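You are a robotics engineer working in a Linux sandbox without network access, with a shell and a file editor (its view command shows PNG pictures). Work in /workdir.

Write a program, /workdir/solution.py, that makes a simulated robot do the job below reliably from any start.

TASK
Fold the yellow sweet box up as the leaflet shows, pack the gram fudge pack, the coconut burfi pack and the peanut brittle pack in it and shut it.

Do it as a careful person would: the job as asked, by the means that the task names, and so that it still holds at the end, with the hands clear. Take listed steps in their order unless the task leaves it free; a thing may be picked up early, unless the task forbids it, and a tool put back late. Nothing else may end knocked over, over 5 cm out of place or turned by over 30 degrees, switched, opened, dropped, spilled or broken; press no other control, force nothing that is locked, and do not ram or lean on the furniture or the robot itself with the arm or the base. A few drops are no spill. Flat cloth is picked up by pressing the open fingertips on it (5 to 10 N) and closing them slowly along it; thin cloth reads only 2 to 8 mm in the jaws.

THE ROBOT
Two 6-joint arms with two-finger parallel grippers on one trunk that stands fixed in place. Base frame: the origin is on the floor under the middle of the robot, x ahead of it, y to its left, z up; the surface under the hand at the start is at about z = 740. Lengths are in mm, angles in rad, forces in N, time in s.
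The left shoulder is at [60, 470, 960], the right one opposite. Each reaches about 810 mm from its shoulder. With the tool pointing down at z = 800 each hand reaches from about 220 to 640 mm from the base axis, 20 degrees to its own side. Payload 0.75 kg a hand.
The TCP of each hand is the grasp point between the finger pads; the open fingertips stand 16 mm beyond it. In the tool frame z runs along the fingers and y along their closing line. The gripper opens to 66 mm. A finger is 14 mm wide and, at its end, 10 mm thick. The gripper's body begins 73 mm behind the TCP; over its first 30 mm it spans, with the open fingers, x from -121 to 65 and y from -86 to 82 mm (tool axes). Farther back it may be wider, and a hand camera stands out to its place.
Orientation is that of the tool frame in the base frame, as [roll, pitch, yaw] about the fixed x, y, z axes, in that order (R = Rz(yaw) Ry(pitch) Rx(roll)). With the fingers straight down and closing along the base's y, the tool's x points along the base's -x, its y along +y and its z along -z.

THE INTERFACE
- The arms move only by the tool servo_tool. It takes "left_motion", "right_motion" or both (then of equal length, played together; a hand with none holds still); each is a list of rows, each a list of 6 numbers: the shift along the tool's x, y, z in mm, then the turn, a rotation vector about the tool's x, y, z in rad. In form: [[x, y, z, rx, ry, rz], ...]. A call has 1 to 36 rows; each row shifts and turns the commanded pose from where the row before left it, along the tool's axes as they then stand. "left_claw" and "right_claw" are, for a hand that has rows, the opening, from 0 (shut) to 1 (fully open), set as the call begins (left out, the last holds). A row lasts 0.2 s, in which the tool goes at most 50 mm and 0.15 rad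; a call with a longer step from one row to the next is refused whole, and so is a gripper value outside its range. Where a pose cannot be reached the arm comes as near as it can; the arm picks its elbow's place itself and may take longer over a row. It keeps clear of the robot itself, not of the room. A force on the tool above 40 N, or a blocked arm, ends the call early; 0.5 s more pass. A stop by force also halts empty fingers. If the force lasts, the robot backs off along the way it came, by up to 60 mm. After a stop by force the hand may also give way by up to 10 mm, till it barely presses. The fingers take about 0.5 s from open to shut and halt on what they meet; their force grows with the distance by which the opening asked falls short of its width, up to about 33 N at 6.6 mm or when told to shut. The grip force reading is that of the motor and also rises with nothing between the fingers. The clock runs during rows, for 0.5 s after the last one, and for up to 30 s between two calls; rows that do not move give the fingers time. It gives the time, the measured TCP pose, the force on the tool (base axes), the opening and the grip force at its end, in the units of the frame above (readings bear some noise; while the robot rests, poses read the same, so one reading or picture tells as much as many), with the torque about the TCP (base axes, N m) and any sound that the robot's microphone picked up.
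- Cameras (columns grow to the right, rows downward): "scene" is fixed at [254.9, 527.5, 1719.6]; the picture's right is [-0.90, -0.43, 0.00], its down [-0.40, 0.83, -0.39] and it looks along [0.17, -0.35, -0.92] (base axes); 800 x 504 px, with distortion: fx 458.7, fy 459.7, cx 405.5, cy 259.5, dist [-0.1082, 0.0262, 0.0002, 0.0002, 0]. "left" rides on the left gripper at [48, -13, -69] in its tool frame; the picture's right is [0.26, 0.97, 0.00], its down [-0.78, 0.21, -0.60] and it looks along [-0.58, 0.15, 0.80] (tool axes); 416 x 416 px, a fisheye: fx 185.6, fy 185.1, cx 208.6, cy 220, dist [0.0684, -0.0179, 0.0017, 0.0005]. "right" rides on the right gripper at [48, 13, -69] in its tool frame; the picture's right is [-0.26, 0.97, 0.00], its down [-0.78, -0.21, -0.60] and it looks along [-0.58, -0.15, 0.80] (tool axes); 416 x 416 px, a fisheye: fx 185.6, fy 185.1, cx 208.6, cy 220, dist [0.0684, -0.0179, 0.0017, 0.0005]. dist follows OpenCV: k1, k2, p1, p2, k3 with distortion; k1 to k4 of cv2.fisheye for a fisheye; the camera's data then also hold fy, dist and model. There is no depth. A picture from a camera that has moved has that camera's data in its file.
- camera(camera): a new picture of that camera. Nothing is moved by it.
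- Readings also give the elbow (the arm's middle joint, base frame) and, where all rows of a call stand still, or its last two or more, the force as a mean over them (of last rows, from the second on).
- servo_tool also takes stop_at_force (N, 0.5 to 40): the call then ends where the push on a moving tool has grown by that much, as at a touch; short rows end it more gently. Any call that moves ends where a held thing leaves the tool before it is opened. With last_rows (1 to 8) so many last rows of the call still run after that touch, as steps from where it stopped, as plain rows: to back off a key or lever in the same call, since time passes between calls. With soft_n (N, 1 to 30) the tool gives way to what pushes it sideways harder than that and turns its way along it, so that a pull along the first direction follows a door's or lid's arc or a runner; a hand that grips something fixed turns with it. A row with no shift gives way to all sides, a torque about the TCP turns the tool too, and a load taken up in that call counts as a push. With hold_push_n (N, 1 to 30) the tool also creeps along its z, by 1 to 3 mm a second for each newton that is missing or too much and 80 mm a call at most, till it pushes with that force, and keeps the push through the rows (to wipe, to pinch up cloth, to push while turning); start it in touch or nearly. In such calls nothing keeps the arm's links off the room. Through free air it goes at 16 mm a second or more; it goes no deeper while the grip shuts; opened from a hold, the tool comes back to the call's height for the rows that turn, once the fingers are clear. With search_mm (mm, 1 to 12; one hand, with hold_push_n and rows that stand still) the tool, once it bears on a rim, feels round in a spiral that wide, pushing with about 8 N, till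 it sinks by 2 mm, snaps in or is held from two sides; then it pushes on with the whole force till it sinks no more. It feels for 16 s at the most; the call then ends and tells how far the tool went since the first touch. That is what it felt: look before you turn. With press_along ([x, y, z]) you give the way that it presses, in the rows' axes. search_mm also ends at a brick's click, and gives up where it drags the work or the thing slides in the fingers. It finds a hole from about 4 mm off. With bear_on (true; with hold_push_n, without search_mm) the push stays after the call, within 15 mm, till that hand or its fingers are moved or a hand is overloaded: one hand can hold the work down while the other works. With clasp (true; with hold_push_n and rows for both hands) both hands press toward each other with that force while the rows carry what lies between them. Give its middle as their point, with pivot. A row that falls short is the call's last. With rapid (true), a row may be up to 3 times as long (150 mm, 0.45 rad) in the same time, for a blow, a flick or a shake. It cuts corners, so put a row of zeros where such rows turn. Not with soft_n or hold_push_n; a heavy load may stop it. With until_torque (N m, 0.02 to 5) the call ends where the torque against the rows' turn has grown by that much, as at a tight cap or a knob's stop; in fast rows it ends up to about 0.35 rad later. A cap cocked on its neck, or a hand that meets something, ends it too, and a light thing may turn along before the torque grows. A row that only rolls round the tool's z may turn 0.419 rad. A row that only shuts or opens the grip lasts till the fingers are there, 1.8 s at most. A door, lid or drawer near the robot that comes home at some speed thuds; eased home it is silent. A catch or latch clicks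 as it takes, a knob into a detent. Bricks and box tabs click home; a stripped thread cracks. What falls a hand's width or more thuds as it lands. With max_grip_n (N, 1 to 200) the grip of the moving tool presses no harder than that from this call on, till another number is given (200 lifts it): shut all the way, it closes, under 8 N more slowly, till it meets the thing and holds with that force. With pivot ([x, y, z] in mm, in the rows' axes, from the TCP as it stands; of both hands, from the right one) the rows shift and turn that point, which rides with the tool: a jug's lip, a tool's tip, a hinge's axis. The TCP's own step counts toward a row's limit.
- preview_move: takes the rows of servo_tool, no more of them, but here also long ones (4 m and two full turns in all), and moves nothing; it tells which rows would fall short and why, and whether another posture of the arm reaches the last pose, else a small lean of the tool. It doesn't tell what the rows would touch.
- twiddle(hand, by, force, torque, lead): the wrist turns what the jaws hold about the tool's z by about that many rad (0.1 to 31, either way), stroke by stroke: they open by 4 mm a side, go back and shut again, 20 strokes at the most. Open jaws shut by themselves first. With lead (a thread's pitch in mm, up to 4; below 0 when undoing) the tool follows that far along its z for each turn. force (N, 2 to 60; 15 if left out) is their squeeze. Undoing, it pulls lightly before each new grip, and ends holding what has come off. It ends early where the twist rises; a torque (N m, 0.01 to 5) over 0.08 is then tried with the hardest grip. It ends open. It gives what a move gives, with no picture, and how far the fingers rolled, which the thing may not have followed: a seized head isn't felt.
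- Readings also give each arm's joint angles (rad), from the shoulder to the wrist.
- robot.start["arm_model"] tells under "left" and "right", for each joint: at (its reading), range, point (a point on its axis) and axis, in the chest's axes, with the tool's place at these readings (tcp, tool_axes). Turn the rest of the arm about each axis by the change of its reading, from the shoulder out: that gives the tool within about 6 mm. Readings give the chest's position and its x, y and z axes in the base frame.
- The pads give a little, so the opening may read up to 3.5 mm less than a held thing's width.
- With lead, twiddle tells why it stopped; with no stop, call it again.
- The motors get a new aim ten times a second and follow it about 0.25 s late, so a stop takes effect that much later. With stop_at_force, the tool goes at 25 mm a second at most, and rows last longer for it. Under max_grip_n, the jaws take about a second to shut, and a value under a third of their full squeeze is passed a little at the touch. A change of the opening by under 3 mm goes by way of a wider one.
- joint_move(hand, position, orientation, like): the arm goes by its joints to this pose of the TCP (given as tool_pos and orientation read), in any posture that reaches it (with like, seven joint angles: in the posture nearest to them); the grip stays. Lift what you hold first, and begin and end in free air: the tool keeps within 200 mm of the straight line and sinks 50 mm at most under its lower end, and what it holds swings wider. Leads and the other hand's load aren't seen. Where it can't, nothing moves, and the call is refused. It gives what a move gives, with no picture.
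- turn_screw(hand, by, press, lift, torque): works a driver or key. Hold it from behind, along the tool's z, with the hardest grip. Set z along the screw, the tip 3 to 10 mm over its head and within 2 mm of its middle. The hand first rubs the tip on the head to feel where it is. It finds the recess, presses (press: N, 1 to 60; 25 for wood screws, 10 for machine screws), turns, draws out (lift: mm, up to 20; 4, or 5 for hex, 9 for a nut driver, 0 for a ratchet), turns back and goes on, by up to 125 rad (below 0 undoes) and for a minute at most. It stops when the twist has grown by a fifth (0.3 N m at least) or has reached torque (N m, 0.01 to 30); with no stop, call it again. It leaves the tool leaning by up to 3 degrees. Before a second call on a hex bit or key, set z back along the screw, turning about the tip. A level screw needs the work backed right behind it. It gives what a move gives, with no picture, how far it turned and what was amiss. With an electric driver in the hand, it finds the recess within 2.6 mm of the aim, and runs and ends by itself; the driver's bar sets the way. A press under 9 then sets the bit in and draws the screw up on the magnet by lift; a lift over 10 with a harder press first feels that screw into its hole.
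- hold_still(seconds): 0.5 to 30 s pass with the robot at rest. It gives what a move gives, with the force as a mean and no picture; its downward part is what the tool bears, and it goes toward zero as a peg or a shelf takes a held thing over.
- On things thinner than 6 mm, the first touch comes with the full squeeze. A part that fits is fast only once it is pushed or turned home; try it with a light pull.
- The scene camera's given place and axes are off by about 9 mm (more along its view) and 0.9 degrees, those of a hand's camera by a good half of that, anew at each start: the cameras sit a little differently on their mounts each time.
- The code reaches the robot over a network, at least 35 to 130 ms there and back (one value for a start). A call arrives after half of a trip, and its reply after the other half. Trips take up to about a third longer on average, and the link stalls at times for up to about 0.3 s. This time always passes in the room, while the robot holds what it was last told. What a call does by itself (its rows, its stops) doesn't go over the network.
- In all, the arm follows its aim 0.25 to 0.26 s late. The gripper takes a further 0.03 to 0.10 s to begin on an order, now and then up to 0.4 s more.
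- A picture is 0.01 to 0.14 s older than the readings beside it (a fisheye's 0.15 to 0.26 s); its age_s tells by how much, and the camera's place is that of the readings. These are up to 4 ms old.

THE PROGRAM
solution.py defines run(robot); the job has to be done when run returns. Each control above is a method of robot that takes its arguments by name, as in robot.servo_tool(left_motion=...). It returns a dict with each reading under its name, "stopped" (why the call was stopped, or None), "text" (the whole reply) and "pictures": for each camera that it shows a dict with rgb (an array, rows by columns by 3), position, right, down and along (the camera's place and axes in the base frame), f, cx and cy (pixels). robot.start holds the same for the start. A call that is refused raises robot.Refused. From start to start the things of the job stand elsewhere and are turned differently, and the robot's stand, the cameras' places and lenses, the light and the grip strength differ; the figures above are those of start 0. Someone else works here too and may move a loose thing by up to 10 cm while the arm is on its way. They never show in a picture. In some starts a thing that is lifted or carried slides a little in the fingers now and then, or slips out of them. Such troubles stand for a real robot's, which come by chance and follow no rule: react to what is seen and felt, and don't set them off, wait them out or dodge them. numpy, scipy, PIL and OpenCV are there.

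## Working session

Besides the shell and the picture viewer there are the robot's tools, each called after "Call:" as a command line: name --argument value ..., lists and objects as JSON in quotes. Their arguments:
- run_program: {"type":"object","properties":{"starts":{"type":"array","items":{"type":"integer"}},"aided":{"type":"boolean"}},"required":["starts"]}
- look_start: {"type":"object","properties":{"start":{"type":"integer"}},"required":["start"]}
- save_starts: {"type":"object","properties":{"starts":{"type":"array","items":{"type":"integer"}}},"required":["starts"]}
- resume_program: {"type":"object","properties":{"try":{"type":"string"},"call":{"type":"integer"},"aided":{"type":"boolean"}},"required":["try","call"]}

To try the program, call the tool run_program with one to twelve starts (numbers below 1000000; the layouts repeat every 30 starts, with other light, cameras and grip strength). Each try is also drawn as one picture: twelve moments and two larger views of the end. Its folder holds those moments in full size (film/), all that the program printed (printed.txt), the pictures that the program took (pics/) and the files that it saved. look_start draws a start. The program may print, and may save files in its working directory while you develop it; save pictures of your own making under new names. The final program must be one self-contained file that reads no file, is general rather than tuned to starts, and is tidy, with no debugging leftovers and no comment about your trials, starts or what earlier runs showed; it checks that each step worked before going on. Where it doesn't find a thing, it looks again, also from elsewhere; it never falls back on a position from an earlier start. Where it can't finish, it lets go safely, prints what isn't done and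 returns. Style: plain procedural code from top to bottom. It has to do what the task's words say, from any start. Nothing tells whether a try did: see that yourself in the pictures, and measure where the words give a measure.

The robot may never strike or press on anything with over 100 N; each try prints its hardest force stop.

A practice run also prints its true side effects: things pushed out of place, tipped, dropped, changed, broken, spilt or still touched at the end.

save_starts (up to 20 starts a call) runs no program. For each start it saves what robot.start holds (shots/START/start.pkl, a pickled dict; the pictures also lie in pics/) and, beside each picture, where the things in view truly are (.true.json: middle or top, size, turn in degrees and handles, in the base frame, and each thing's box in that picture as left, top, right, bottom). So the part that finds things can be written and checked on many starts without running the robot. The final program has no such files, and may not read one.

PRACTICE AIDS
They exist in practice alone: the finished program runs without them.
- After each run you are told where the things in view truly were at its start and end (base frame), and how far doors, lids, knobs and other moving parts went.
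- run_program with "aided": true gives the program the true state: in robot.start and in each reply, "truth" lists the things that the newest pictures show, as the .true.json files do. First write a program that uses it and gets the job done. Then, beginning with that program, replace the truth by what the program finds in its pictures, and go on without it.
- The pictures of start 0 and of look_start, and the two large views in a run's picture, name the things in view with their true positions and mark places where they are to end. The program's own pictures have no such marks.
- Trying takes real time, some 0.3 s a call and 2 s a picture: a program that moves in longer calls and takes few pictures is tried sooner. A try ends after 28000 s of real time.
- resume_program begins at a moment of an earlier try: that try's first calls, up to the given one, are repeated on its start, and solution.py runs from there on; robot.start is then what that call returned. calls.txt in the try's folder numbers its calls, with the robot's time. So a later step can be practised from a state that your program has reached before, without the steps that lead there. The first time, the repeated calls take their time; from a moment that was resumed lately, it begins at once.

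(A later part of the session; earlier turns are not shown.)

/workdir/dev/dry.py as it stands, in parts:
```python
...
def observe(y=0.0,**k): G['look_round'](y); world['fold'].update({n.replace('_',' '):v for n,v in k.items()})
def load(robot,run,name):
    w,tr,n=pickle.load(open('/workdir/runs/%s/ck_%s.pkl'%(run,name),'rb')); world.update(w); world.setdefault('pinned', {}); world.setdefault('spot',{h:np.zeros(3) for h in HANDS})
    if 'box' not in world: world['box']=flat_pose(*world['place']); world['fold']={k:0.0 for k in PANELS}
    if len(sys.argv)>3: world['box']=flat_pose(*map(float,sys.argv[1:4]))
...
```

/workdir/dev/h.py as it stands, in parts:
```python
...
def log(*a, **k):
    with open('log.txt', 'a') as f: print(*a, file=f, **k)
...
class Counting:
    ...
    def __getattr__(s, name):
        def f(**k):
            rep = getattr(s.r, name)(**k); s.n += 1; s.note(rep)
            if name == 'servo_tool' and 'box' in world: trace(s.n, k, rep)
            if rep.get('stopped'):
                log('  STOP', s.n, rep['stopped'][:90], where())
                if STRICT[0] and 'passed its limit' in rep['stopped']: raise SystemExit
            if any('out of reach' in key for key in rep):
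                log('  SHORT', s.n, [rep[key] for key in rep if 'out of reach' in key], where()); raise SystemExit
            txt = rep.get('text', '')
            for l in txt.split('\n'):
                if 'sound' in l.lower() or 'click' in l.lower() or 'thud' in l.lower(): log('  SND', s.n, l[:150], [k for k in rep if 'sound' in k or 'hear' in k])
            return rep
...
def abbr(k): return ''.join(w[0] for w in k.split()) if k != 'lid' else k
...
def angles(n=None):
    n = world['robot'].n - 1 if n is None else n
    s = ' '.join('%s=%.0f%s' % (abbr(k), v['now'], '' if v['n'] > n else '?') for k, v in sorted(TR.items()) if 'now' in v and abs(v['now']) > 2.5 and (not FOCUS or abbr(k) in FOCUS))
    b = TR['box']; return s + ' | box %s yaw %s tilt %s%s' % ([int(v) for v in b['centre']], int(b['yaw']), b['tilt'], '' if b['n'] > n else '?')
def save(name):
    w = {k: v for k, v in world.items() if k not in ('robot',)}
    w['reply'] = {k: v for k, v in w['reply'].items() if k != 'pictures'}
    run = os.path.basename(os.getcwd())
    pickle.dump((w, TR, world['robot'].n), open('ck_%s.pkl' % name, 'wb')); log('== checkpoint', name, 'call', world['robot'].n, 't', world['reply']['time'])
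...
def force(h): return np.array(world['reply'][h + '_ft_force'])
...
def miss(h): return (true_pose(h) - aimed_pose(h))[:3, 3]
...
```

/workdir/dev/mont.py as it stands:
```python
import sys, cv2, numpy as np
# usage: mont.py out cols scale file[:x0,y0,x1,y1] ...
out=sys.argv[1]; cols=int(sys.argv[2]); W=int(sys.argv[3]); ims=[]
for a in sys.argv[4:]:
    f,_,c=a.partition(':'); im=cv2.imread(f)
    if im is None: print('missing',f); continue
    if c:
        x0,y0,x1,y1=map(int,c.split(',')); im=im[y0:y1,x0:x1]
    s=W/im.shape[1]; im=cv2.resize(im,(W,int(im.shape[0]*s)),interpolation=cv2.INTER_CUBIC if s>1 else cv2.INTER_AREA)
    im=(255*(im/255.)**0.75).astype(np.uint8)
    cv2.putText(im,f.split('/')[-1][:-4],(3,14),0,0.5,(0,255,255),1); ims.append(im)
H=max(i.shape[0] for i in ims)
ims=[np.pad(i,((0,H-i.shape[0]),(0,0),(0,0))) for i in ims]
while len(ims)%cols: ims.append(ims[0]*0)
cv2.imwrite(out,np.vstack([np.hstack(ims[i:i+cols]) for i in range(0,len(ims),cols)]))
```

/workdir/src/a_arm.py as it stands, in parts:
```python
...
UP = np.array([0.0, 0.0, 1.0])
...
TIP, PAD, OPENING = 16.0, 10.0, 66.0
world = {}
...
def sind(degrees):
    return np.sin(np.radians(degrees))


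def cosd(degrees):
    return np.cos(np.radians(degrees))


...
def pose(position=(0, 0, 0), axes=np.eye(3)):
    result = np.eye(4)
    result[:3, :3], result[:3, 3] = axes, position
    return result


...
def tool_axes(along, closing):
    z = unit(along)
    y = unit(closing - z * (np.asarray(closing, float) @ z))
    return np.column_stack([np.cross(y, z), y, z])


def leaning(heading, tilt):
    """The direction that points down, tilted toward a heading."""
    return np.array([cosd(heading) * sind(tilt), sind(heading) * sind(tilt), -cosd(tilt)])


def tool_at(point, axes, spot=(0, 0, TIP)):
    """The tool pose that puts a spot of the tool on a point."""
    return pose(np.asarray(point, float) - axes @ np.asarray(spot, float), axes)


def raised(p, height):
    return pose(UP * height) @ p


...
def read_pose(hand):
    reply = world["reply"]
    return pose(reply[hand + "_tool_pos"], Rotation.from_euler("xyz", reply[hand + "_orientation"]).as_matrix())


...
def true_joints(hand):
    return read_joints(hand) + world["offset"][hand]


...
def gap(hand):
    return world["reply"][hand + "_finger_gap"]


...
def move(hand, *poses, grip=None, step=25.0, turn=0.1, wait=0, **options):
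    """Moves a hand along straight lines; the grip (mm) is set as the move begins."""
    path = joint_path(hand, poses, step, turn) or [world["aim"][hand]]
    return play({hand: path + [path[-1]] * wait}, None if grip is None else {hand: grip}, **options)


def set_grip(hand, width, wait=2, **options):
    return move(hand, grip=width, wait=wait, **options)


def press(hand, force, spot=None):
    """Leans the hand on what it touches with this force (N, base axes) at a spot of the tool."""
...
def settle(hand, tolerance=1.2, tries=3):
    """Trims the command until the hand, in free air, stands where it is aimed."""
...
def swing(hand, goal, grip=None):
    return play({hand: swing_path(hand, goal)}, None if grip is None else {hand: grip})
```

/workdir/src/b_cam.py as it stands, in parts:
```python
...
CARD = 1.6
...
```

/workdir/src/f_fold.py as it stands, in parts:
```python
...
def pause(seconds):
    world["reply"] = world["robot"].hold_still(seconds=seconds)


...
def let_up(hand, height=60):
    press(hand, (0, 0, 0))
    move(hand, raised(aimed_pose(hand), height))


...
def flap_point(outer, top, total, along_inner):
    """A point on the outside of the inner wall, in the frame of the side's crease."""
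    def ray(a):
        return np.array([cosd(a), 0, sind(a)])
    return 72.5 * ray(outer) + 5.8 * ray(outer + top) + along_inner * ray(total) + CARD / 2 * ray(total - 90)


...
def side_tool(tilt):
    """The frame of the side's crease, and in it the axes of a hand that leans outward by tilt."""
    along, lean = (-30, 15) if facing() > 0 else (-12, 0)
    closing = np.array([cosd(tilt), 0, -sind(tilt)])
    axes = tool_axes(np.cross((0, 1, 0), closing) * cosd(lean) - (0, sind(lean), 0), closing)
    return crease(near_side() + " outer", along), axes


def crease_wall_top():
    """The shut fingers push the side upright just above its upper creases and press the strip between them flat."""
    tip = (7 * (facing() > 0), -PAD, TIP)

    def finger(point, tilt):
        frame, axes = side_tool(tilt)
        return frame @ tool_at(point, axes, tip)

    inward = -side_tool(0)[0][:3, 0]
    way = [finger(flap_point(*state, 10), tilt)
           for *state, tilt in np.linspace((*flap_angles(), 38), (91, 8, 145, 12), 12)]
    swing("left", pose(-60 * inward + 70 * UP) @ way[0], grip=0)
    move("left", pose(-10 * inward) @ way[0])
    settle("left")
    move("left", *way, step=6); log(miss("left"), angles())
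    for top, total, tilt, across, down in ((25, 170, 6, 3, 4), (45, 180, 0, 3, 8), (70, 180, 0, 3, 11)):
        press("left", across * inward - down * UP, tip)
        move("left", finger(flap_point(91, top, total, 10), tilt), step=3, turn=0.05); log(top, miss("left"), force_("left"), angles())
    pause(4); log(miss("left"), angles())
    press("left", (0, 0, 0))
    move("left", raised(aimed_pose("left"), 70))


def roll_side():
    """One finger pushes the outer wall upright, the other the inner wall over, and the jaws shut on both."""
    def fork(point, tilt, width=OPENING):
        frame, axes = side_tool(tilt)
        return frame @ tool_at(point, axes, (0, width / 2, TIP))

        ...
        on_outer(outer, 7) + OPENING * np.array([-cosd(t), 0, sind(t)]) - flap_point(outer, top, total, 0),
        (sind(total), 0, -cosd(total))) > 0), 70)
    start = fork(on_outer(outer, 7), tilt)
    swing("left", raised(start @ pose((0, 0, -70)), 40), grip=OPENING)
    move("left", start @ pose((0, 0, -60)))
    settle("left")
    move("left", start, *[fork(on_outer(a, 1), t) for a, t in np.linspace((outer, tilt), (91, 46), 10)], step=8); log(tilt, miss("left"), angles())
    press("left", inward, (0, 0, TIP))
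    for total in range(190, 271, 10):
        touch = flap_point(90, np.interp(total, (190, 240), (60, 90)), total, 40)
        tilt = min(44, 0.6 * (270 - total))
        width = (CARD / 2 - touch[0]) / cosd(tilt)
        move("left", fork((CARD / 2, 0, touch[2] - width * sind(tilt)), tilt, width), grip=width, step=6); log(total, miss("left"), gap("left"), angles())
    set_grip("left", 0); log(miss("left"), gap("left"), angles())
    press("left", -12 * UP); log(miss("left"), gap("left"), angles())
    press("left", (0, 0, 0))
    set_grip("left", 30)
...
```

```bash
cd /workdir; ./lastlog 170
```

```text
## /workdir/runs/046_start0
resume diff [-0.3 -0.1  0.1] [-0.1  0.1  0.1]
obs1 bw=83? fw=92 lbe=92? lfe=91 liw=37 llw=-9 low=44 rbe=-37 rfe=-19 | box [458, 315, 741] yaw -90 tilt 0
[3.3 0.6 3.6] bw=83? fw=92 lbe=92 lfe=91 liw=41 low=89 lwt=3 | box [458, 315, 741] yaw -90 tilt 0
25 [-1.  -8.1  0.3] [-7.5  5.1 10.5] bw=83? fw=91 lbe=92 lfe=93 liw=66 low=90 lwt=21 | box [458, 315, 741] yaw -90 tilt 0
45 [-1.6 -7.5  0.4] [-4.7  5.6  8.4] bw=83? fw=91 lbe=92 lfe=94 liw=63 low=90 lwt=34 | box [457, 315, 741] yaw -90 tilt 0
70 [-2.3 -8.2 -0. ] [ 3.   3.  13.7] bw=83? fw=91 lbe=92 lfe=94 liw=49 low=90 lwt=57 | box [457, 315, 741] yaw -90 tilt 0
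[-2.3 -8.6 -0.7] bw=83? fw=91 lbe=92 lfe=94 liw=45 low=90 lwt=64 | box [457, 315, 741] yaw -90 tilt 0
obs2 bw=83? fw=91 lbe=92? lfe=91 liw=37 low=51 lwt=35 | box [458, 315, 741] yaw -90 tilt 0
== checkpoint top call 350 t 573.4
70 [1.8 2.9 1.3] bw=83? fw=91 lbe=91 lfe=91 liw=37 low=88 lwt=35 | box [458, 315, 742] yaw -90 tilt 0
190 [0.4 0.3 1.9] 63.4 bw=84 fw=91 lbe=91 lfe=94 liw=50 low=90 lwt=50 | box [457, 315, 741] yaw -90 tilt 0
200 [1.5 0.  1. ] 58.9 bw=84 fw=91 lbe=91 lfe=94 liw=57 low=90 lwt=56 | box [458, 315, 742] yaw -90 tilt 0
210 [ 2.4 -0.2  2.1] 51.0 bw=84 fw=91 lbe=91 lfe=91 liw=62 low=90 lwt=60 | box [458, 314, 742] yaw -90 tilt 0
  STOP 361 stopped in row 2 (left hand): the held thing left the tool; the commanded pose is now the  roll_side:972>move:275
220 [0. 0. 0.] 47.1 bw=84 fw=91 lbe=89 lfe=91 liw=64 low=86 lwt=60 | box [459, 314, 741] yaw -90 tilt 0
230 [ 0.1  0.1 -0.3] 34.6 bw=84 fw=91 lbe=89 lfe=91 liw=73 low=88 lwt=73 | box [458, 313, 741] yaw -90 tilt 0
240 [-0.6 -1.1 -0.8] 29.0 bw=84 fw=91 lbe=89 lfe=90 liw=78 low=89 lwt=75 | box [458, 313, 741] yaw -90 tilt 0
250 [-0.5 -1.4 -1.1] 24.6 bw=84 fw=91 lbe=89 lfe=90 liw=82 low=89 lwt=77 | box [458, 314, 741] yaw -90 tilt 0
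  STOP 365 stopped in row 2 (left hand): the held thing left the tool; the commanded pose is now the  roll_side:972>move:275
260 [0. 0. 0.] 14.6 bw=84 fw=91 lbe=90 lfe=90 liw=92 low=89 lwt=79 | box [460, 315, 741] yaw -90 tilt 0
270 [0.8 0.1 0.7] 7.5 bw=84 fw=91 lbe=90 lfe=90 liw=109 low=90 lwt=71 | box [461, 316, 742] yaw -89 tilt 0
[ 1.  -0.4  0.6] 7.2 bw=84 fw=91 lbe=90 lfe=90 liw=111 low=90 lwt=69 | box [461, 315, 742] yaw -90 tilt 0
[ 0.5  0.1 -0. ] 7.2 bw=84 fw=91 lbe=90 lfe=90 liw=111 low=90 lwt=69 | box [461, 316, 741] yaw -90 tilt 0
obs3 bw=84? fw=91 lbe=88 lfe=90 liw=64 low=51 lwt=44 | box [451, 315, 741] yaw -88 tilt 0
== checkpoint side call 379 t 618.0
```

```bash
cd /workdir
python3 - <<'E'
s=open('src/f_fold.py').read()
i=s.index('    for total in range(190, 271, 10):'); j=s.index('    press("left", (0, 0, 0))\n    set_grip("left", 30)')
s=s[:i]+'''    for total in (*range(190, 251, 12), 258, 264, 268, 272, 278):
        touch = flap_point(90, np.interp(total, (190, 250), (55, 90)), total, np.interp(total, (190, 250, 278), (24, 42, 58)))
        tilt = np.clip(0.6 * (258 - total), -6, 44)
        width = (CARD / 2 - touch[0]) / cosd(tilt) + max(0, -sind(tilt) * (73 - touch[2]))
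        move("left", fork(touch + width * np.array([cosd(tilt), 0, -sind(tilt)]), tilt, width), grip=width, step=6); log(total, round(width, 1), miss("left"), gap("left"), angles())
    press("left", -10 * UP); log(miss("left"), gap("left"), angles())
'''+s[j:]
open('src/f_fold.py','w').write(s)
E
cat > dev/e20.py <<'E'
def run(robot):
    load(robot, '046_start0', 'top'); observe()
    FOCUS[:] = 'bw fw liw lwt low'.split()
    roll_side(); observe(left_outer=90, left_top=90, left_inner=90)
    save('side')
E
./b dev/e20.py && python3 dev/dry.py
```

```text
left roll_side:963>swing:320 room 0.64 {'finger/left inner': 8}
left roll_side:972:275 room 0.29 {'rail/left inner': 11}
left roll_side:972:275 room 0.21 {'rail/left inner': 6}
left roll_side:972:275 room 0.18 {'rail/left inner': 8}
left roll_side:972:275 room 0.19 {'rail/left inner': 3}
left roll_side:972:275 room 0.21 {'rail/left inner': 1, 'd405/left inner': 9}
left roll_side:972:275 room 0.23 {'rail/left inner': 2, 'd405/left inner': 7}
left roll_side:972:275 room 0.22 {'rail/left inner': 2, 'd405/left inner': 7}
left roll_side:972:275 room 0.20 {'rail/left inner': 1, 'd405/left inner': 8}
left roll_side:975>set_grip:279:275 room 0.20 {'rail/left inner': 1, 'd405/left inner': 8}
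left roll_side:976:275 room 0.26 {'rail/left inner': 10}
dry ok
```

Call:
resume_program --try "046_start0" --call 350 --aided true

```text
start 0: the program ran to its end; ended at 626 s after 38 calls; force stops 0; side effects: none; picture: runs/047_start0/film.png
truly, at the start (base frame, mm): yellow sweet box middle [347.0, 310.0, 741.0], turned -107.0 degrees; gram fudge pack middle [419.0, -28.0, 753.0], turned -109.0 degrees; yellow sweet box inside top [351.0, 309.0, 742.0], turned -107.0 degrees; coconut burfi pack middle [489.0, -54.0, 753.0], turned -114.0 degrees; peanut brittle pack middle [559.0, -81.0, 753.0], turned -110.0 degrees; yellow sweet box back wall middle [440.0, 282.0, 741.0], turned to -0.0 degrees (shut 90.0, open 0.0); yellow sweet box front wall middle [254.0, 338.0, 741.0], turned to 0.0 degrees (shut 90.0, open 0.0); yellow sweet box left outer wall middle [385.0, 438.0, 741.0], turned to -0.0 degrees (shut 90.0, open 0.0); yellow sweet box left back ear middle [474.0, 399.0, 741.0], turned to 0.0 degrees (shut 90.0, open 0.0); yellow sweet box left front ear middle [290.0, 454.0, 741.0], turned to -0.0 degrees (shut 90.0, open 0.0); yellow sweet box left wall top middle [397.0, 476.0, 741.0], turned to 0.0 degrees (shut 90.0, open 0.0); yellow sweet box right outer wall middle [309.0, 182.0, 741.0], turned to 0.0 degrees (shut 90.0, open 0.0); yellow sweet box right back ear middle [404.0, 166.0, 741.0], turned to 0.0 degrees (shut 90.0, open 0.0); yellow sweet box right front ear middle [220.0, 221.0, 741.0], turned to -0.0 degrees (shut 90.0, open 0.0); yellow sweet box left inner wall middle [408.0, 512.0, 741.0], turned to 0.0 degrees (shut 90.0, open 0.0); yellow sweet box lid middle [532.0, 255.0, 741.0], turned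 to -0.0 degrees (shut 90.0, open 0.0)
truly, at the end (base frame, mm): yellow sweet box middle [463.0, 316.0, 741.0], turned -88.0 degrees; gram fudge pack middle [419.0, -28.0, 753.0], turned -109.0 degrees; yellow sweet box inside top [467.0, 316.0, 742.0], turned -88.0 degrees; coconut burfi pack middle [489.0, -54.0, 753.0], turned -114.0 degrees; peanut brittle pack middle [559.0, -81.0, 753.0], turned -110.0 degrees; yellow sweet box right inner wall middle [470.0, 105.0, 741.0], turned to 0.0 degrees (shut 90.0, open 0.0); yellow sweet box right wall top middle [469.0, 144.0, 741.0], turned to -0.1 degrees (shut 90.0, open 0.0); yellow sweet box right outer wall middle [467.0, 183.0, 741.0], turned to 0.0 degrees (shut 90.0, open 0.0); yellow sweet box right front ear middle [397.0, 193.0, 776.0], turned to -18.6 degrees (shut 90.0, open 0.0); yellow sweet box left wall top middle [459.0, 410.0, 815.0], turned to 70.8 degrees (shut 90.0, open 0.0); small steel tray middle [489.0, -54.0, 744.0], turned -111.0 degrees; yellow sweet box left lid wing middle [533.0, 433.0, 874.0], turned to -8.8 degrees (shut 90.0, open 0.0); yellow sweet box right back ear middle [547.0, 203.0, 775.0], turned to -37.2 degrees (shut 90.0, open 0.0); yellow sweet box left inner wall middle [459.0, 407.0, 780.0], turned to 108.1 degrees (shut 90.0, open 0.0); yellow sweet box lid middle [533.0, 319.0, 873.0], turned to -1.1 degrees (shut 90.0, open 0.0); yellow sweet box tuck flap middle [541.0, 319.0, 966.0], turned to 0.0 degrees (shut 90.0, open 0.0)
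truly, parts that move: yellow sweet box back wall turns from 90 (shut) to 0 (open) degrees: -0 at the start, -0 to 86.5 on the way, 86.4 at the end; yellow sweet box front wall turns from 90 (shut) to 0 (open) degrees: 0 at the start, 0 to 91.5 on the way, 90 at the end; yellow sweet box left outer wall turns from 90 (shut) to 0 (open) degrees: -0 at the start, -0 to 90.5 on the way, 89.8 at the end; yellow sweet box left back ear turns from 90 (shut) to 0 (open) degrees: 0 at the start, 0 to 91.7 on the way, 89.6 at the end; yellow sweet box left front ear turns from 90 (shut) to 0 (open) degrees: -0 at the start, -0 to 93.7 on the way, 89.6 at the end; yellow sweet box left wall top turns from 90 (shut) to 0 (open) degrees: 0 at the start, 0 to 86.6 on the way, 70.8 at the end; yellow sweet box right outer wall turns from 90 (shut) to 0 (open) degrees: 0 at the start, 0 to 0.2 on the way, 0 at the end; yellow sweet box right back ear turns from 90 (shut) to 0 (open) degrees: 0 at the start, -37.3 to 0 on the way, -37.2 at the end
```

```bash
cd /workdir; ./lastlog 170
```

```text
## /workdir/runs/047_start0
resume diff [0.1 0.6 0. ] [ 0.1 -0.1  0. ]
obs1 bw=83? fw=91 lbe=91 lfe=91 liw=37 llw=-9 low=51 lwt=35 rbe=-37 rfe=-19 | box [458, 315, 741] yaw -90 tilt 0
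70 [3.7 4.4 0.3] bw=83? fw=91 liw=37 low=87 lwt=35 | box [458, 315, 741] yaw -90 tilt 0
190 38.7 [ 1.6  0.1 -2.1] 37.3 bw=83? fw=91 liw=57 low=90 lwt=55 | box [458, 315, 742] yaw -90 tilt 0
202 38.2 [ 2.7 -0.1  2.5] 38.3 bw=83? fw=91 liw=56 low=90 lwt=56 | box [458, 315, 741] yaw -90 tilt 0
214 36.3 [ 3.6 -0.4  3.3] 36.6 bw=83? fw=91 liw=62 low=90 lwt=61 | box [458, 315, 741] yaw -90 tilt 0
226 33.0 [ 3.8 -0.5  4.2] 32.5 bw=83? fw=91 liw=67 low=90 lwt=69 | box [458, 315, 741] yaw -90 tilt 0
  STOP 370 stopped in row 2 (left hand): the held thing left the tool; the commanded pose is now the  roll_side:972>move:275
238 28.2 [0. 0. 0.] 31.7 bw=83? fw=91 liw=67 low=88 lwt=73 | box [459, 315, 741] yaw -91 tilt 0
250 21.8 [-1.2 -0.5 -1.2] 21.8 bw=86 fw=91 liw=77 low=89 lwt=86 | box [458, 314, 741] yaw -90 tilt 0
258 17.1 [ 0.2 -1.7  0.7] 18.1 bw=86 fw=91 liw=81 low=89 lwt=87 | box [458, 313, 741] yaw -90 tilt 0
264 15.8 [ 1.9 -3.4  4.1] 18.5 bw=86 fw=91 liw=89 low=90 lwt=80 | box [460, 315, 741] yaw -90 tilt 0
268 14.8 [ 1.9 -3.   2.6] 15.8 bw=86 fw=91 liw=104 low=90 lwt=71 | box [460, 314, 741] yaw -90 tilt 0
  STOP 375 stopped in row 1 (left hand): the held thing left the tool; the commanded pose is now the  roll_side:972>move:275
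272 11.3 [0. 0. 0.] 14.7 bw=86 fw=91 liw=107 low=90 lwt=71 | box [461, 313, 741] yaw -90 tilt 0
278 5.4 [ 5.  -6.9  7.6] 10.8 bw=86 fw=91 liw=109 low=90 lwt=71 | box [463, 313, 741] yaw -90 tilt 0
[ 4.8 -6.5  7.4] 10.7 bw=86 fw=91 liw=108 low=90 lwt=72 | box [463, 314, 741] yaw -90 tilt 0
obs2 bw=86? fw=90 liw=108 low=90 lwt=71 | box [463, 316, 741] yaw -88 tilt 0
== checkpoint side call 388 t 625.8
```

```bash
cd /workdir; grep -h SND runs/*/log.txt | head; python3 - <<'E'
import pickle
w,TR,n=pickle.load(open('runs/047_start0/ck_side.pkl','rb'))
print(repr(w['sounds'])); print(w['reply']['text'][:1500]); print(TR['left inner wall']); print(TR['box'])
E
ls runs/047_start0/pics | tail -6; ./tr 376 388 0 190
```

```text
''
time: 625.8
left_tool_pos: [398.1, 423.7, 928.0]
left_orientation: [-3.136, 0.003, -1.609]
left_ft_force: [10.3, -1.7, 0.0]
left_moment: [0.08, 0.26, -0.02]
left_finger_gap: 65.5
left_grasp_force: 0.1
left_joint angles: [0.138, 0.033, 0.0, 1.984, -0.005, 1.117, 1.674]
left_elbow: [127.8, 460.1, 1258.1]
right_tool_pos: [448.0, 89.5, 757.0]
right_orientation: [-3.14, 0.648, -2.194]
right_ft_force: [-0.7, -1.0, 0.1]
right_moment: [0.04, -0.08, 0.02]
right_finger_gap: 65.7
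right_grasp_force: 0.1
right_joint angles: [0.969, 1.075, 0.0, 0.96, -0.033, 0.461, 0.044]
right_elbow: [227.1, -226.4, 1052.9]
left joints allow a turn about the tool's z of: [4.712, -1.396]
chest position: [-0.0, -0.0, 960.0]
chest axes: [[1.0, 0.0, 0.0], [0.0, 1.0, 0.0], [0.0, 0.0, 1.0]]
{'name': 'yellow sweet box left inner wall', 'centre': [459.0, 407.0, 780.0], 'handles': [[459.0, 406.0, 752.0]], 'moves': 'turns', 'axis': [1.0, 0.04, 0.0], 'pivot': [459.0, 408.0, 816.0], 'now': 108.1, 'shut_open': [90.0, 0.0], 'n': 388}
{'name': 'yellow sweet box', 'centre': [463.0, 316.0, 741.0], 'size': [194.0, 122.0, 2.0], 'yaw': -88.0, 'tilt': 0, 'foot_top_z': [740.0, 742.0], 'n': 388}
434_left.json
434_left.png
437_left.json
437_left.png
439_scene.json
439_scene.png
376 l roll_side 2 tip [-95.9 -29.7 23.7] miss [7. 5. 7.6] F [6.3 -4.6 22.1] g 10.8 bw=86 fw=91 liw=109 low=90 lwt=71 | box [463, 313, 741] yaw -90 tilt 0
377 l roll_side>press 4 tip [-95.4 -29.9 23.4] miss [6.5 4.8 7.4] F [3.4 -1.9 23.2] g 10.7 bw=86 fw=91 liw=108 low=90 lwt=72 | box [463, 314, 741] yaw -90 tilt 0
378 l roll_side>press 4 tip [-95.4 -29.6 24.1] miss [5.1 6.3 8.] F [3.6 -2. 4.4] g 10.6 bw=86 fw=90 liw=108 low=90 lwt=72 | box [466, 316, 742] yaw -89 tilt 0
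379 l roll_side>set_grip 3 tip [-99. -27.2 24.9] miss [1.6 8.5 8.7] F [1.3 2.3 0.3] g 29.7 bw=86 fw=90 liw=108 low=90 lwt=71 | box [466, 316, 741] yaw -89 tilt 0
380 l roll_side 4 tip [-93.4 -53. 103.2] miss [-0.4 2. 0.7] F [1.7 6.1 -4.7] g 29.7 bw=86? fw=90 liw=108 low=90 lwt=71 | box [463, 316, 741] yaw -88 tilt 0
381 l observe>look_round>swing 18 tip [-111.8 -61.4 171.8] miss [-0.6 -0.2 1.8] F [-0.2 0.8 -6.1] g 65.5 bw=86? fw=90? liw=108 low=90 lwt=71 | box [463, 316, 741] yaw -88 tilt 0
384 l observe>look_round>swing 6 tip [45. -99.6 166.1] miss [-2.6 -2.7 -3.9] F [-4.8 -6.4 -1.2] g 65.5 bw=86? fw=90 liw=108? low=90? lwt=71 | box [463, 316, 741] yaw -88 tilt 0
387 l observe>look_round>stand_by>swing 6 tip [-108.9 -61.2 171.8] miss [2.2 -0.1 1.8] F [2.1 10.2 0.] g 65.5 bw=86? fw=90? liw=108 low=90 lwt=71 | box [463, 316, 741] yaw -88 tilt 0
```

```bash
cd /workdir; python3 dev/mont.py tmp/m.png 2 700 runs/047_start0/pics/434_left.png runs/047_start0/pics/437_left.png
```

```text
(no output)
```

View /workdir/tmp/m.png

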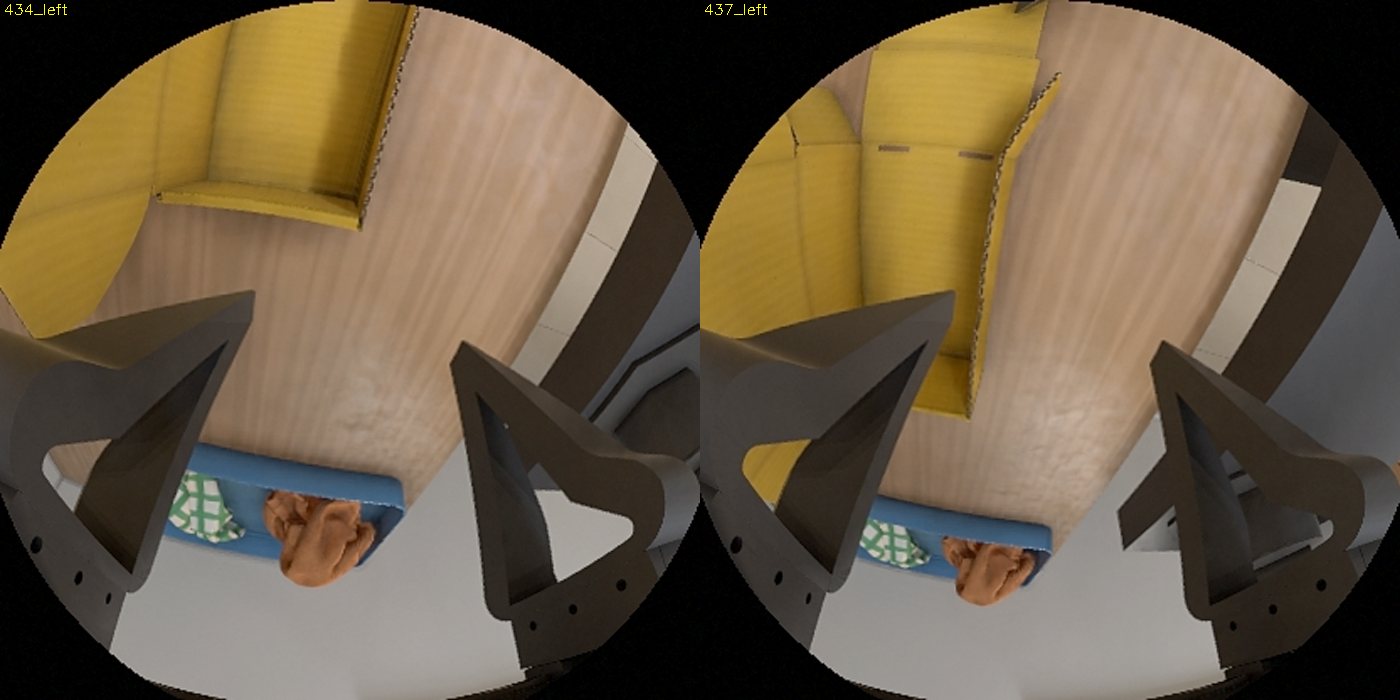

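```bash
cd /workdir
python3 - <<'E'
s=open('dev/h.py').read()
s=s.replace("""                if 'sound' in l.lower() or 'click' in l.lower() or 'thud' in l.lower(): log('  SND', s.n, l[:150], [k for k in rep if 'sound' in k or 'hear' in k])""",
"""                if l and not re.match(r'(time|left_|right_|chest|left joints|right joints|stopped|truth)', l): log('  TXT', s.n, l[:150])
            odd = [k for k in rep if not re.match(r'(time|left_|right_|chest|left joints|right joints|stopped|truth|text|pictures)', k)]
            if odd: log('  KEY', s.n, [(k, str(rep[k])[:60]) for k in odd])""")
open('dev/h.py','w').write(s)
E
cat > dev/e21.py <<'E'
def run(robot):
    load(robot, '047_start0', 'side'); observe()
    FOCUS[:] = 'bw fw liw lwt low'.split()
    p = world['box'] @ tool_at((-94, -10, 76), tool_axes(leaning(90, 12), (1, 0, 0)), (7, 0, TIP))
    swing('left', raised(p, 50), grip=0); move('left', raised(p, 6)); settle('left'); move('left', p, step=3)
    for f in (4, 8, 12, 18, 24):
        press('left', -f * UP, (7, 0, TIP)); pause(1); log(f, miss('left'), force('left'), TR['left wall top']['now'], TR['left inner wall']['now'], angles())
    let_up('left'); observe()
    log(TR['left wall top'], TR['left inner wall'], TR['left outer wall'], TR['front wall'], TR['lid'])
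    save('pressed')
E
./b dev/e21.py && python3 dev/dry.py
```

```text
left swing:320 room 0.12 {'d405/tuck': 12}Traceback (most recent call last):
  File "/workdir/dev/dry.py", line 44, in <module>
    try: G['run'](None); print('dry ok')
         ~~~~~~~~^^^^^^
  File "solution.py", line 1081, in run
    press('left', -f * UP, (7, 0, TIP)); pause(1); log(f, miss('left'), force('left'), TR['left wall top']['now'], TR['left inner wall']['now'], angles())
                                                                                       ~~^^^^^^^^^^^^^^^^^
KeyError: 'left wall top'
```

Call:
resume_program --try "047_start0" --call 388 --aided true

```text
start 0: the program ran to its end; ended at 679 s after 33 calls; force stops 0; side effects: none; picture: runs/048_start0/film.png
truly, at the start (base frame, mm): yellow sweet box middle [347.0, 310.0, 741.0], turned -107.0 degrees; gram fudge pack middle [419.0, -28.0, 753.0], turned -109.0 degrees; yellow sweet box inside top [351.0, 309.0, 742.0], turned -107.0 degrees; coconut burfi pack middle [489.0, -54.0, 753.0], turned -114.0 degrees; peanut brittle pack middle [559.0, -81.0, 753.0], turned -110.0 degrees; yellow sweet box back wall middle [440.0, 282.0, 741.0], turned to -0.0 degrees (shut 90.0, open 0.0); yellow sweet box front wall middle [254.0, 338.0, 741.0], turned to 0.0 degrees (shut 90.0, open 0.0); yellow sweet box left outer wall middle [385.0, 438.0, 741.0], turned to -0.0 degrees (shut 90.0, open 0.0); yellow sweet box left back ear middle [474.0, 399.0, 741.0], turned to 0.0 degrees (shut 90.0, open 0.0); yellow sweet box left front ear middle [290.0, 454.0, 741.0], turned to -0.0 degrees (shut 90.0, open 0.0); yellow sweet box left wall top middle [397.0, 476.0, 741.0], turned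 to 0.0 degrees (shut 90.0, open 0.0); yellow sweet box right outer wall middle [309.0, 182.0, 741.0], turned to 0.0 degrees (shut 90.0, open 0.0); yellow sweet box right back ear middle [404.0, 166.0, 741.0], turned to 0.0 degrees (shut 90.0, open 0.0); yellow sweet box right front ear middle [220.0, 221.0, 741.0], turned to -0.0 degrees (shut 90.0, open 0.0); yellow sweet box left inner wall middle [408.0, 512.0, 741.0], turned to 0.0 degrees (shut 90.0, open 0.0); yellow sweet box lid middle [532.0, 255.0, 741.0], turned to -0.0 degrees (shut 90.0, open 0.0)
truly, at the end (base frame, mm): yellow sweet box middle [463.0, 316.0, 741.0], turned -88.0 degrees; gram fudge pack middle [419.0, -28.0, 753.0], turned -109.0 degrees; yellow sweet box inside top [467.0, 316.0, 742.0], turned -88.0 degrees; coconut burfi pack middle [489.0, -54.0, 753.0], turned -114.0 degrees; peanut brittle pack middle [559.0, -81.0, 753.0], turned -110.0 degrees; yellow sweet box right inner wall middle [469.0, 105.0, 741.0], turned to -0.1 degrees (shut 90.0, open 0.0); yellow sweet box right wall top middle [468.0, 143.0, 741.0], turned to -0.2 degrees (shut 90.0, open 0.0); yellow sweet box right outer wall middle [467.0, 182.0, 741.0], turned to 0.2 degrees (shut 90.0, open 0.0); yellow sweet box right front ear middle [396.0, 193.0, 776.0], turned to -18.5 degrees (shut 90.0, open 0.0); yellow sweet box left wall top middle [460.0, 410.0, 815.0], turned to 71.0 degrees (shut 90.0, open 0.0); small steel tray middle [489.0, -54.0, 744.0], turned -111.0 degrees; yellow sweet box left lid wing middle [535.0, 432.0, 873.0], turned to -8.8 degrees (shut 90.0, open 0.0); yellow sweet box right back ear middle [546.0, 202.0, 775.0], turned to -37.2 degrees (shut 90.0, open 0.0); yellow sweet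 box left inner wall middle [460.0, 407.0, 780.0], turned to 107.7 degrees (shut 90.0, open 0.0); yellow sweet box lid middle [534.0, 318.0, 873.0], turned to -1.1 degrees (shut 90.0, open 0.0); yellow sweet box tuck flap middle [542.0, 318.0, 966.0], turned to 0.0 degrees (shut 90.0, open 0.0)
truly, parts that move: yellow sweet box back wall turns from 90 (shut) to 0 (open) degrees: -0 at the start, -0 to 86.5 on the way, 86.2 at the end; yellow sweet box front wall turns from 90 (shut) to 0 (open) degrees: 0 at the start, 0 to 91.2 on the way, 90.1 at the end; yellow sweet box left outer wall turns from 90 (shut) to 0 (open) degrees: -0 at the start, -0 to 90.4 on the way, 89.8 at the end; yellow sweet box left back ear turns from 90 (shut) to 0 (open) degrees: 0 at the start, 0 to 91.7 on the way, 89.6 at the end; yellow sweet box left front ear turns from 90 (shut) to 0 (open) degrees: -0 at the start, -0 to 92.5 on the way, 89.6 at the end; yellow sweet box left wall top turns from 90 (shut) to 0 (open) degrees: 0 at the start, 0 to 71.7 on the way, 71 at the end; yellow sweet box right outer wall turns from 90 (shut) to 0 (open) degrees: 0 at the start, 0 to 0.2 on the way, 0.2 at the end; yellow sweet box right back ear turns from 90 (shut) to 0 (open) degrees: 0 at the start, -37.2 to 0 on the way, -37.2 at the end
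```

```bash
cd /workdir; ./lastlog 1200
```

```text
## /workdir/runs/048_start0
resume diff [-0.4  0.5 -0.1] [0.4 0.  0.1]
  TXT 391 taken
  KEY 391 [('taken', '')]
  TXT 394 taken
  KEY 394 [('taken', '')]
  TXT 396 taken
  KEY 396 [('taken', '')]
obs1 bw=86? fw=90 lbe=90 lfe=90 liw=108 llw=-9 low=90 lwt=71 rbe=-37 rfe=-19 | box [462, 316, 741] yaw -88 tilt 0
4 [ 1.4 -0.7  2.8] [ 2.7 -0.2 14.7] 71.0 107.9 bw=86 fw=90 liw=108 low=90? lwt=71 | box [463, 315, 741] yaw -88 tilt 0
8 [ 1.2 -0.5  2.7] [ 4.9 -0.9 15.1] 71.2 107.6 bw=86 fw=90 liw=108 low=90? lwt=71 | box [463, 315, 741] yaw -88 tilt 0
12 [ 0.6 -0.4  2.8] [ 4.4  1.5 17.5] 71.4 107.4 bw=86 fw=90 liw=107 low=90? lwt=71 | box [462, 315, 741] yaw -88 tilt 0
18 [-0.3 -0.   2.6] [10.6 -0.7 21.4] 71.5 107.2 bw=86 fw=90 liw=107 low=90? lwt=72 | box [462, 316, 741] yaw -88 tilt 0
24 [-0.8  0.1  2.5] [17.7 -1.4 29.4] 71.7 107.0 bw=86 fw=90 liw=107 low=90? lwt=72 | box [461, 316, 741] yaw -88 tilt 0
  TXT 416 taken
  KEY 416 [('taken', '')]
  TXT 419 taken
  KEY 419 [('taken', '')]
  TXT 421 taken
  KEY 421 [('taken', '')]
obs2 bw=86? fw=90 liw=108 low=90 lwt=71 | box [463, 316, 741] yaw -88 tilt 0
{'name': 'yellow sweet box left wall top', 'centre': [460.0, 410.0, 815.0], 'moves': 'turns', 'axis': [1.0, 0.03, 0.0], 'pivot': [460.0, 413.0, 814.0], 'now': 71.0, 'shut_open': [90.0, 0.0], 'n': 421} {'name': 'yellow sweet box left inner wall', 'centre': [460.0, 407.0, 780.0], 'handles': [[460.0, 406.0, 752.0]], 'moves': 'turns', 'axis': [1.0, 0.03, 0.0], 'pivot': [460.0, 408.0, 816.0], 'now': 107.7, 'shut_open': [90.0, 0.0], 'n': 421} {'name': 'yellow sweet box left outer wall', 'centre': [460.0, 413.0, 778.0], 'moves': 'turns', 'axis': [1.0, 0.03, 0.0], 'pivot': [460.0, 413.0, 741.0], 'now': 89.8, 'shut_open': [90.0, 0.0], 'n':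 416} {'name': 'yellow sweet box front wall', 'centre': [402.0, 314.0, 777.0], 'moves': 'turns', 'axis': [-0.03, 1.0, 0.0], 'pivot': [402.0, 314.0, 741.0], 'now': 90.1, 'shut_open': [90.0, 0.0], 'n': 419} {'name': 'yellow sweet box lid', 'centre': [534.0, 318.0, 873.0], 'moves': 'turns', 'axis': [0.03, -1.0, 0.0], 'pivot': [529.0, 318.0, 814.0], 'now': -1.1, 'shut_open': [90.0, 0.0], 'n': 421}
== checkpoint pressed call 421 t 678.7
```

```bash
cd /workdir; sed -i "s/|stopped|truth)', l)/|stopped|truth|taken)', l)/; s/|truth|text|pictures)', k)/|truth|text|pictures|taken)', k)/" dev/h.py
python3 - <<'E'
s=open('dev/h.py').read()
s=s.replace("'%s=%.0f%s' % (abbr(k)","('%s=%.1f%s' if FOCUS else '%s=%.0f%s') % (abbr(k)")
open('dev/h.py','w').write(s)
E
cat > dev/e20.py <<'E'
def run(robot):
    load(robot, '046_start0', 'top'); observe()
    FOCUS[:] = 'bw fw liw lwt low'.split()
    roll_side(); observe(left_outer=90, left_top=90, left_inner=90)
    save('side')
    tip = (7, PAD, TIP)
    p = world['box'] @ tool_at((-84, -15, 14), tool_axes((-sind(28), sind(10), -cosd(28)), (-1, 0, 0)), (0, PAD, TIP))
    swing('left', raised(p @ pose((0, 0, -90)), 20), grip=0); move('left', p @ pose((0, 0, -30))); settle('left'); move('left', p, step=5)
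    for f in (2, 4, 6, 8):
        press('left', -f * world['box'][:3, 0], (0, PAD, TIP)); pause(1); log(f, miss('left'), force('left'), angles())
    press('left', (0, 0, 0)); move('left', p @ pose((0, 0, -120))); observe()
E
./b dev/e20.py && python3 dev/dry.py | tail -3
```

```text
left move:275 room 0.61 {'d405/lid': 0, 'fish/front': 5}
left move:275 room 0.66 {'d405/lid': 1}
dry ok
```

Call:
resume_program --try "046_start0" --call 350 --aided true

```text
start 0: the program ran to its end; ended at 660 s after 62 calls; force stops 0; side effects: sweet box right inner is still touched; picture: runs/049_start0/film.png
truly, at the start (base frame, mm): yellow sweet box middle [347.0, 310.0, 741.0], turned -107.0 degrees; gram fudge pack middle [419.0, -28.0, 753.0], turned -109.0 degrees; yellow sweet box inside top [351.0, 309.0, 742.0], turned -107.0 degrees; coconut burfi pack middle [489.0, -54.0, 753.0], turned -114.0 degrees; peanut brittle pack middle [559.0, -81.0, 753.0], turned -110.0 degrees; yellow sweet box back wall middle [440.0, 282.0, 741.0], turned to -0.0 degrees (shut 90.0, open 0.0); yellow sweet box front wall middle [254.0, 338.0, 741.0], turned to 0.0 degrees (shut 90.0, open 0.0); yellow sweet box left outer wall middle [385.0, 438.0, 741.0], turned to -0.0 degrees (shut 90.0, open 0.0); yellow sweet box left back ear middle [474.0, 399.0, 741.0], turned to 0.0 degrees (shut 90.0, open 0.0); yellow sweet box left front ear middle [290.0, 454.0, 741.0], turned to -0.0 degrees (shut 90.0, open 0.0); yellow sweet box left wall top middle [397.0, 476.0, 741.0], turned to 0.0 degrees (shut 90.0, open 0.0); yellow sweet box right outer wall middle [309.0, 182.0, 741.0], turned to 0.0 degrees (shut 90.0, open 0.0); yellow sweet box right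 back ear middle [404.0, 166.0, 741.0], turned to 0.0 degrees (shut 90.0, open 0.0); yellow sweet box right front ear middle [220.0, 221.0, 741.0], turned to -0.0 degrees (shut 90.0, open 0.0); yellow sweet box left inner wall middle [408.0, 512.0, 741.0], turned to 0.0 degrees (shut 90.0, open 0.0); yellow sweet box lid middle [532.0, 255.0, 741.0], turned to -0.0 degrees (shut 90.0, open 0.0)
truly, at the end (base frame, mm): yellow sweet box middle [452.0, 334.0, 741.0], turned -87.0 degrees; gram fudge pack middle [419.0, -28.0, 753.0], turned -109.0 degrees; yellow sweet box inside top [456.0, 335.0, 742.0], turned -87.0 degrees; coconut burfi pack middle [489.0, -54.0, 753.0], turned -114.0 degrees; peanut brittle pack middle [559.0, -81.0, 753.0], turned -110.0 degrees; yellow sweet box right inner wall middle [463.0, 124.0, 741.0], turned to 0.0 degrees (shut 90.0, open 0.0); yellow sweet box right wall top middle [461.0, 162.0, 741.0], turned to -0.0 degrees (shut 90.0, open 0.0); yellow sweet box right outer wall middle [459.0, 201.0, 741.0], turned to 0.0 degrees (shut 90.0, open 0.0); yellow sweet box left inner wall middle [445.0, 452.0, 816.0], turned to 60.9 degrees (shut 90.0, open 0.0); yellow sweet box right front ear middle [386.0, 211.0, 775.0], turned to -18.5 degrees (shut 90.0, open 0.0); small steel tray middle [489.0, -54.0, 744.0], turned -111.0 degrees; yellow sweet box left front ear middle [410.0, 430.0, 778.0], turned to 83.6 degrees (shut 90.0, open 0.0); yellow sweet box right back ear middle [538.0, 221.0, 774.0], turned to -31.7 degrees (shut 90.0, open 0.0); yellow sweet box left lid wing middle [532.0, 453.0, 872.0], turned to -8.8 degrees (shut 90.0, open 0.0); yellow sweet box left outer wall middle [445.0, 457.0, 767.0], turned to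 45.0 degrees (shut 90.0, open 0.0); yellow sweet box front wall middle [388.0, 331.0, 777.0], turned to 86.4 degrees (shut 90.0, open 0.0)
truly, parts that move: yellow sweet box back wall turns from 90 (shut) to 0 (open) degrees: -0 at the start, -0 to 86.1 on the way, 81.7 at the end; yellow sweet box front wall turns from 90 (shut) to 0 (open) degrees: 0 at the start, 0 to 91.2 on the way, 86.4 at the end; yellow sweet box left outer wall turns from 90 (shut) to 0 (open) degrees: -0 at the start, -0 to 90.4 on the way, 45 at the end; yellow sweet box left back ear turns from 90 (shut) to 0 (open) degrees: 0 at the start, 0 to 91.7 on the way, 89.5 at the end; yellow sweet box left front ear turns from 90 (shut) to 0 (open) degrees: -0 at the start, -0 to 93.1 on the way, 83.6 at the end; yellow sweet box left wall top turns from 90 (shut) to 0 (open) degrees: 0 at the start, 0 to 81.5 on the way, 44 at the end; yellow sweet box right outer wall turns from 90 (shut) to 0 (open) degrees: 0 at the start, -1.5 to 0.3 on the way, 0 at the end; yellow sweet box right back ear turns from 90 (shut) to 0 (open) degrees: 0 at the start, -37.2 to 0 on the way, -31.7 at the end
```

```bash
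cd /workdir; ./lastlog 170
```

```text
## /workdir/runs/049_start0
resume diff [0.1 0.6 0. ] [ 0.1 -0.1  0. ]
obs1 bw=83? fw=91 lbe=91 lfe=91 liw=37 llw=-9 low=51 lwt=35 rbe=-37 rfe=-19 | box [458, 315, 741] yaw -90 tilt 0
70 [4.1 4.7 0.8] bw=83.2? fw=91.2 liw=37.2 low=86.7 lwt=35.1 | box [458, 315, 741] yaw -90 tilt 0
190 38.7 [ 1.7  0.1 -2. ] 37.2 bw=83.2? fw=91.0 liw=56.4 low=90.4 lwt=54.7 | box [458, 314, 741] yaw -90 tilt 0
202 38.2 [ 2.3 -0.1  2.8] 38.2 bw=83.2? fw=91.0 liw=55.8 low=90.3 lwt=55.5 | box [458, 314, 741] yaw -90 tilt 0
214 36.3 [3.5 0.4 4. ] 35.2 bw=83.2? fw=91.0 liw=62.8 low=90.2 lwt=60.9 | box [458, 314, 741] yaw -90 tilt 0
226 33.0 [ 3.7 -0.2  4.7] 32.7 bw=83.2? fw=91.0 liw=65.5 low=90.3 lwt=68.9 | box [458, 314, 741] yaw -90 tilt 0
238 28.2 [ 5.8 -1.2  6.1] 31.9 bw=86.1 fw=91.0 liw=71.3 low=88.4 lwt=70.6 | box [458, 314, 741] yaw -90 tilt 0
  STOP 371 stopped in row 2 (left hand): the held thing left the tool; the commanded pose is now the  roll_side:972>move:275
250 21.8 [0. 0. 0.] 22.5 bw=86.1 fw=90.9 liw=80.4 low=88.8 lwt=77.8 | box [459, 314, 741] yaw -90 tilt 0
258 17.1 [ 1.9 -0.2  4. ] 17.0 bw=86.1 fw=90.9 liw=88.5 low=89.3 lwt=81.5 | box [458, 314, 741] yaw -90 tilt 0
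264 15.8 [ 3.5 -0.8  5.9] 17.0 bw=86.0 fw=90.9 liw=95.6 low=90.3 lwt=75.8 | box [459, 316, 741] yaw -90 tilt 0
268 14.8 [ 3.7 -1.7  7.3] 16.1 bw=86.0 fw=90.9 liw=102.2 low=90.3 lwt=72.1 | box [459, 316, 741] yaw -90 tilt 0
272 11.3 [ 3.8 -2.2  6.4] 12.0 bw=86.0 fw=90.9 liw=106.8 low=90.3 lwt=73.3 | box [460, 315, 741] yaw -90 tilt 0
278 5.4 [ 4.4 -4.5  9.4] 10.5 bw=86.0 fw=90.9 liw=106.8 low=90.3 lwt=73.3 | box [462, 317, 741] yaw -89 tilt 0
[ 4.5 -4.3  9.2] 10.4 bw=86.0 fw=90.9 liw=106.2 low=90.3 lwt=74.0 | box [462, 317, 741] yaw -89 tilt 0
obs2 bw=85.9? fw=90.8 liw=61.3 low=51.3 lwt=44.2 | box [448, 325, 741] yaw -86 tilt 0
== checkpoint side call 388 t 627.3
2 [ 0.9 10.1 -0. ] [1.2 0.3 1.7] bw=79.2 fw=90.8 liw=61.3 low=51.3 lwt=44.2 | box [448, 325, 742] yaw -86 tilt 0
4 [ 0.3 18.6 -0.2] [-1.5  0.7  2.8] bw=79.1 fw=89.6 liw=61.2 low=50.2 lwt=44.1 | box [449, 332, 742] yaw -86 tilt 0
6 [ 0.1 27.6  0.6] [-2.2  1.2  2.7] bw=78.5 fw=87.7 liw=61.1 low=46.9 lwt=44.1 | box [449, 340, 742] yaw -87 tilt 0
8 [ 1.7 35.4  1.4] [-1.5 -0.1  3.2] bw=78.2 fw=86.7 liw=61.0 low=45.0 lwt=44.1 | box [450, 346, 742] yaw -87 tilt 0
obs3 bw=81.7? fw=86.4 liw=60.9 low=45.0 lwt=44.0 | box [452, 334, 741] yaw -87 tilt 0
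```

```bash
cd /workdir; ./tr 372 381 0 200
```

```text
372 l roll_side 3 tip [-90.1 -27.9 32.] miss [0.2 1.9 4.] F [-0.9 -6.5 3.4] g 17.0 bw=86.1 fw=90.9 liw=88.5 low=89.3 lwt=81.5 | box [458, 314, 741] yaw -90 tilt 0
373 l roll_side 1 tip [-91.2 -27.2 30.1] miss [0.8 3.5 5.9] F [-1. -5.8 7.3] g 17.0 bw=86.0 fw=90.9 liw=95.6 low=90.3 lwt=75.8 | box [459, 316, 741] yaw -90 tilt 0
374 l roll_side 1 tip [-93.1 -27. 29.2] miss [1.7 3.6 7.3] F [-1.7 -8.7 11.2] g 16.1 bw=86.0 fw=90.9 liw=102.2 low=90.3 lwt=72.1 | box [459, 316, 741] yaw -90 tilt 0
375 l roll_side 1 tip [-95.6 -27.9 25.9] miss [2.2 3.7 6.4] F [3.5 -0.3 6.8] g 12.0 bw=86.0 fw=90.9 liw=106.8 low=90.3 lwt=73.3 | box [460, 315, 741] yaw -90 tilt 0
376 l roll_side 1 tip [-95. -27.6 25.6] miss [4.6 4.3 9.4] F [4.6 -5.1 18.4] g 10.5 bw=86.0 fw=90.9 liw=106.8 low=90.3 lwt=73.3 | box [462, 317, 741] yaw -89 tilt 0
377 l roll_side>press 4 tip [-95.2 -27.5 25.4] miss [4.4 4.4 9.2] F [3.9 1.3 21.4] g 10.4 bw=86.0 fw=90.9 liw=106.2 low=90.3 lwt=74.0 | box [462, 317, 741] yaw -89 tilt 0
378 l roll_side>press 4 tip [-95.3 -26.6 26.5] miss [4.3 6.2 10.3] F [-0.1 -5.2 1.4] g 10.3 bw=86.0 fw=90.9 liw=106.1 low=90.3 lwt=74.1 | box [463, 317, 742] yaw -89 tilt 0
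379 l roll_side>set_grip 3 tip [-95.2 -26.7 26.8] miss [2.4 7.1 10.6] F [0.3 -1.3 -2.2] g 30.6 bw=85.9 fw=90.9 liw=101.1 low=89.4 lwt=68.3 | box [464, 319, 741] yaw -89 tilt 0
380 l roll_side 4 tip [-85.8 -34.8 106.7] miss [-0.9 2.5 4.2] F [0.8 3.4 -5.8] g 30.3 bw=85.9? fw=90.8 liw=61.4 low=51.8 lwt=44.2 | box [448, 325, 741] yaw -86 tilt 0
381 l observe>look_round>swing 18 tip [-104.4 -44. 175.3] miss [-1.3 -1.3 5.2] F [1.4 0.5 -5.4] g 66.1 bw=85.9? fw=90.8? liw=61.3 low=51.8? lwt=44.2 | box [448, 325, 741] yaw -86 tilt 0
```

```bash
cd /workdir
cat > dev/e21.py <<'E'
def run(robot):
    load(robot, '047_start0', 'side')
    world['command']['right'] = read_pose('right'); world['aim']['right'] = true_joints('right'); world['push']['right'] = np.zeros(3); world['lead']['right'] = np.zeros(6)
    press('right', -18 * UP); observe()
    FOCUS[:] = 'bw fw liw lwt low'.split()
    frame, axes = side_tool(-8)
    def inner(x, z): return frame @ tool_at((x, 0, z), axes, (0, -20, TIP))
    out = frame[:3, 0]
    swing('left', inner(-14, 110), grip=40); move('left', inner(-14, 36)); settle('left'); move('left', inner(-7, 34), step=3)
    for f, z in ((1, 34), (2, 33), (3, 31), (4, 29), (4, 26), (5, 22), (5, 18)):
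        press('left', f * out, (0, -20, TIP)); move('left', inner(-7, z)); log(f, z, miss('left'), force('left'), angles())
    press('left', (0, 0, 0)); move('left', inner(-14, 18)); log(angles()); move('left', inner(-14, 110)); observe()
    save('pressed')
E
./b dev/e21.py && python3 dev/dry.py | tail -3
```

```text
left move:275 room 0.26 {'d405/lid': 8}
left move:275 room 0.33 {'d405/lid': 10}
dry ok
```

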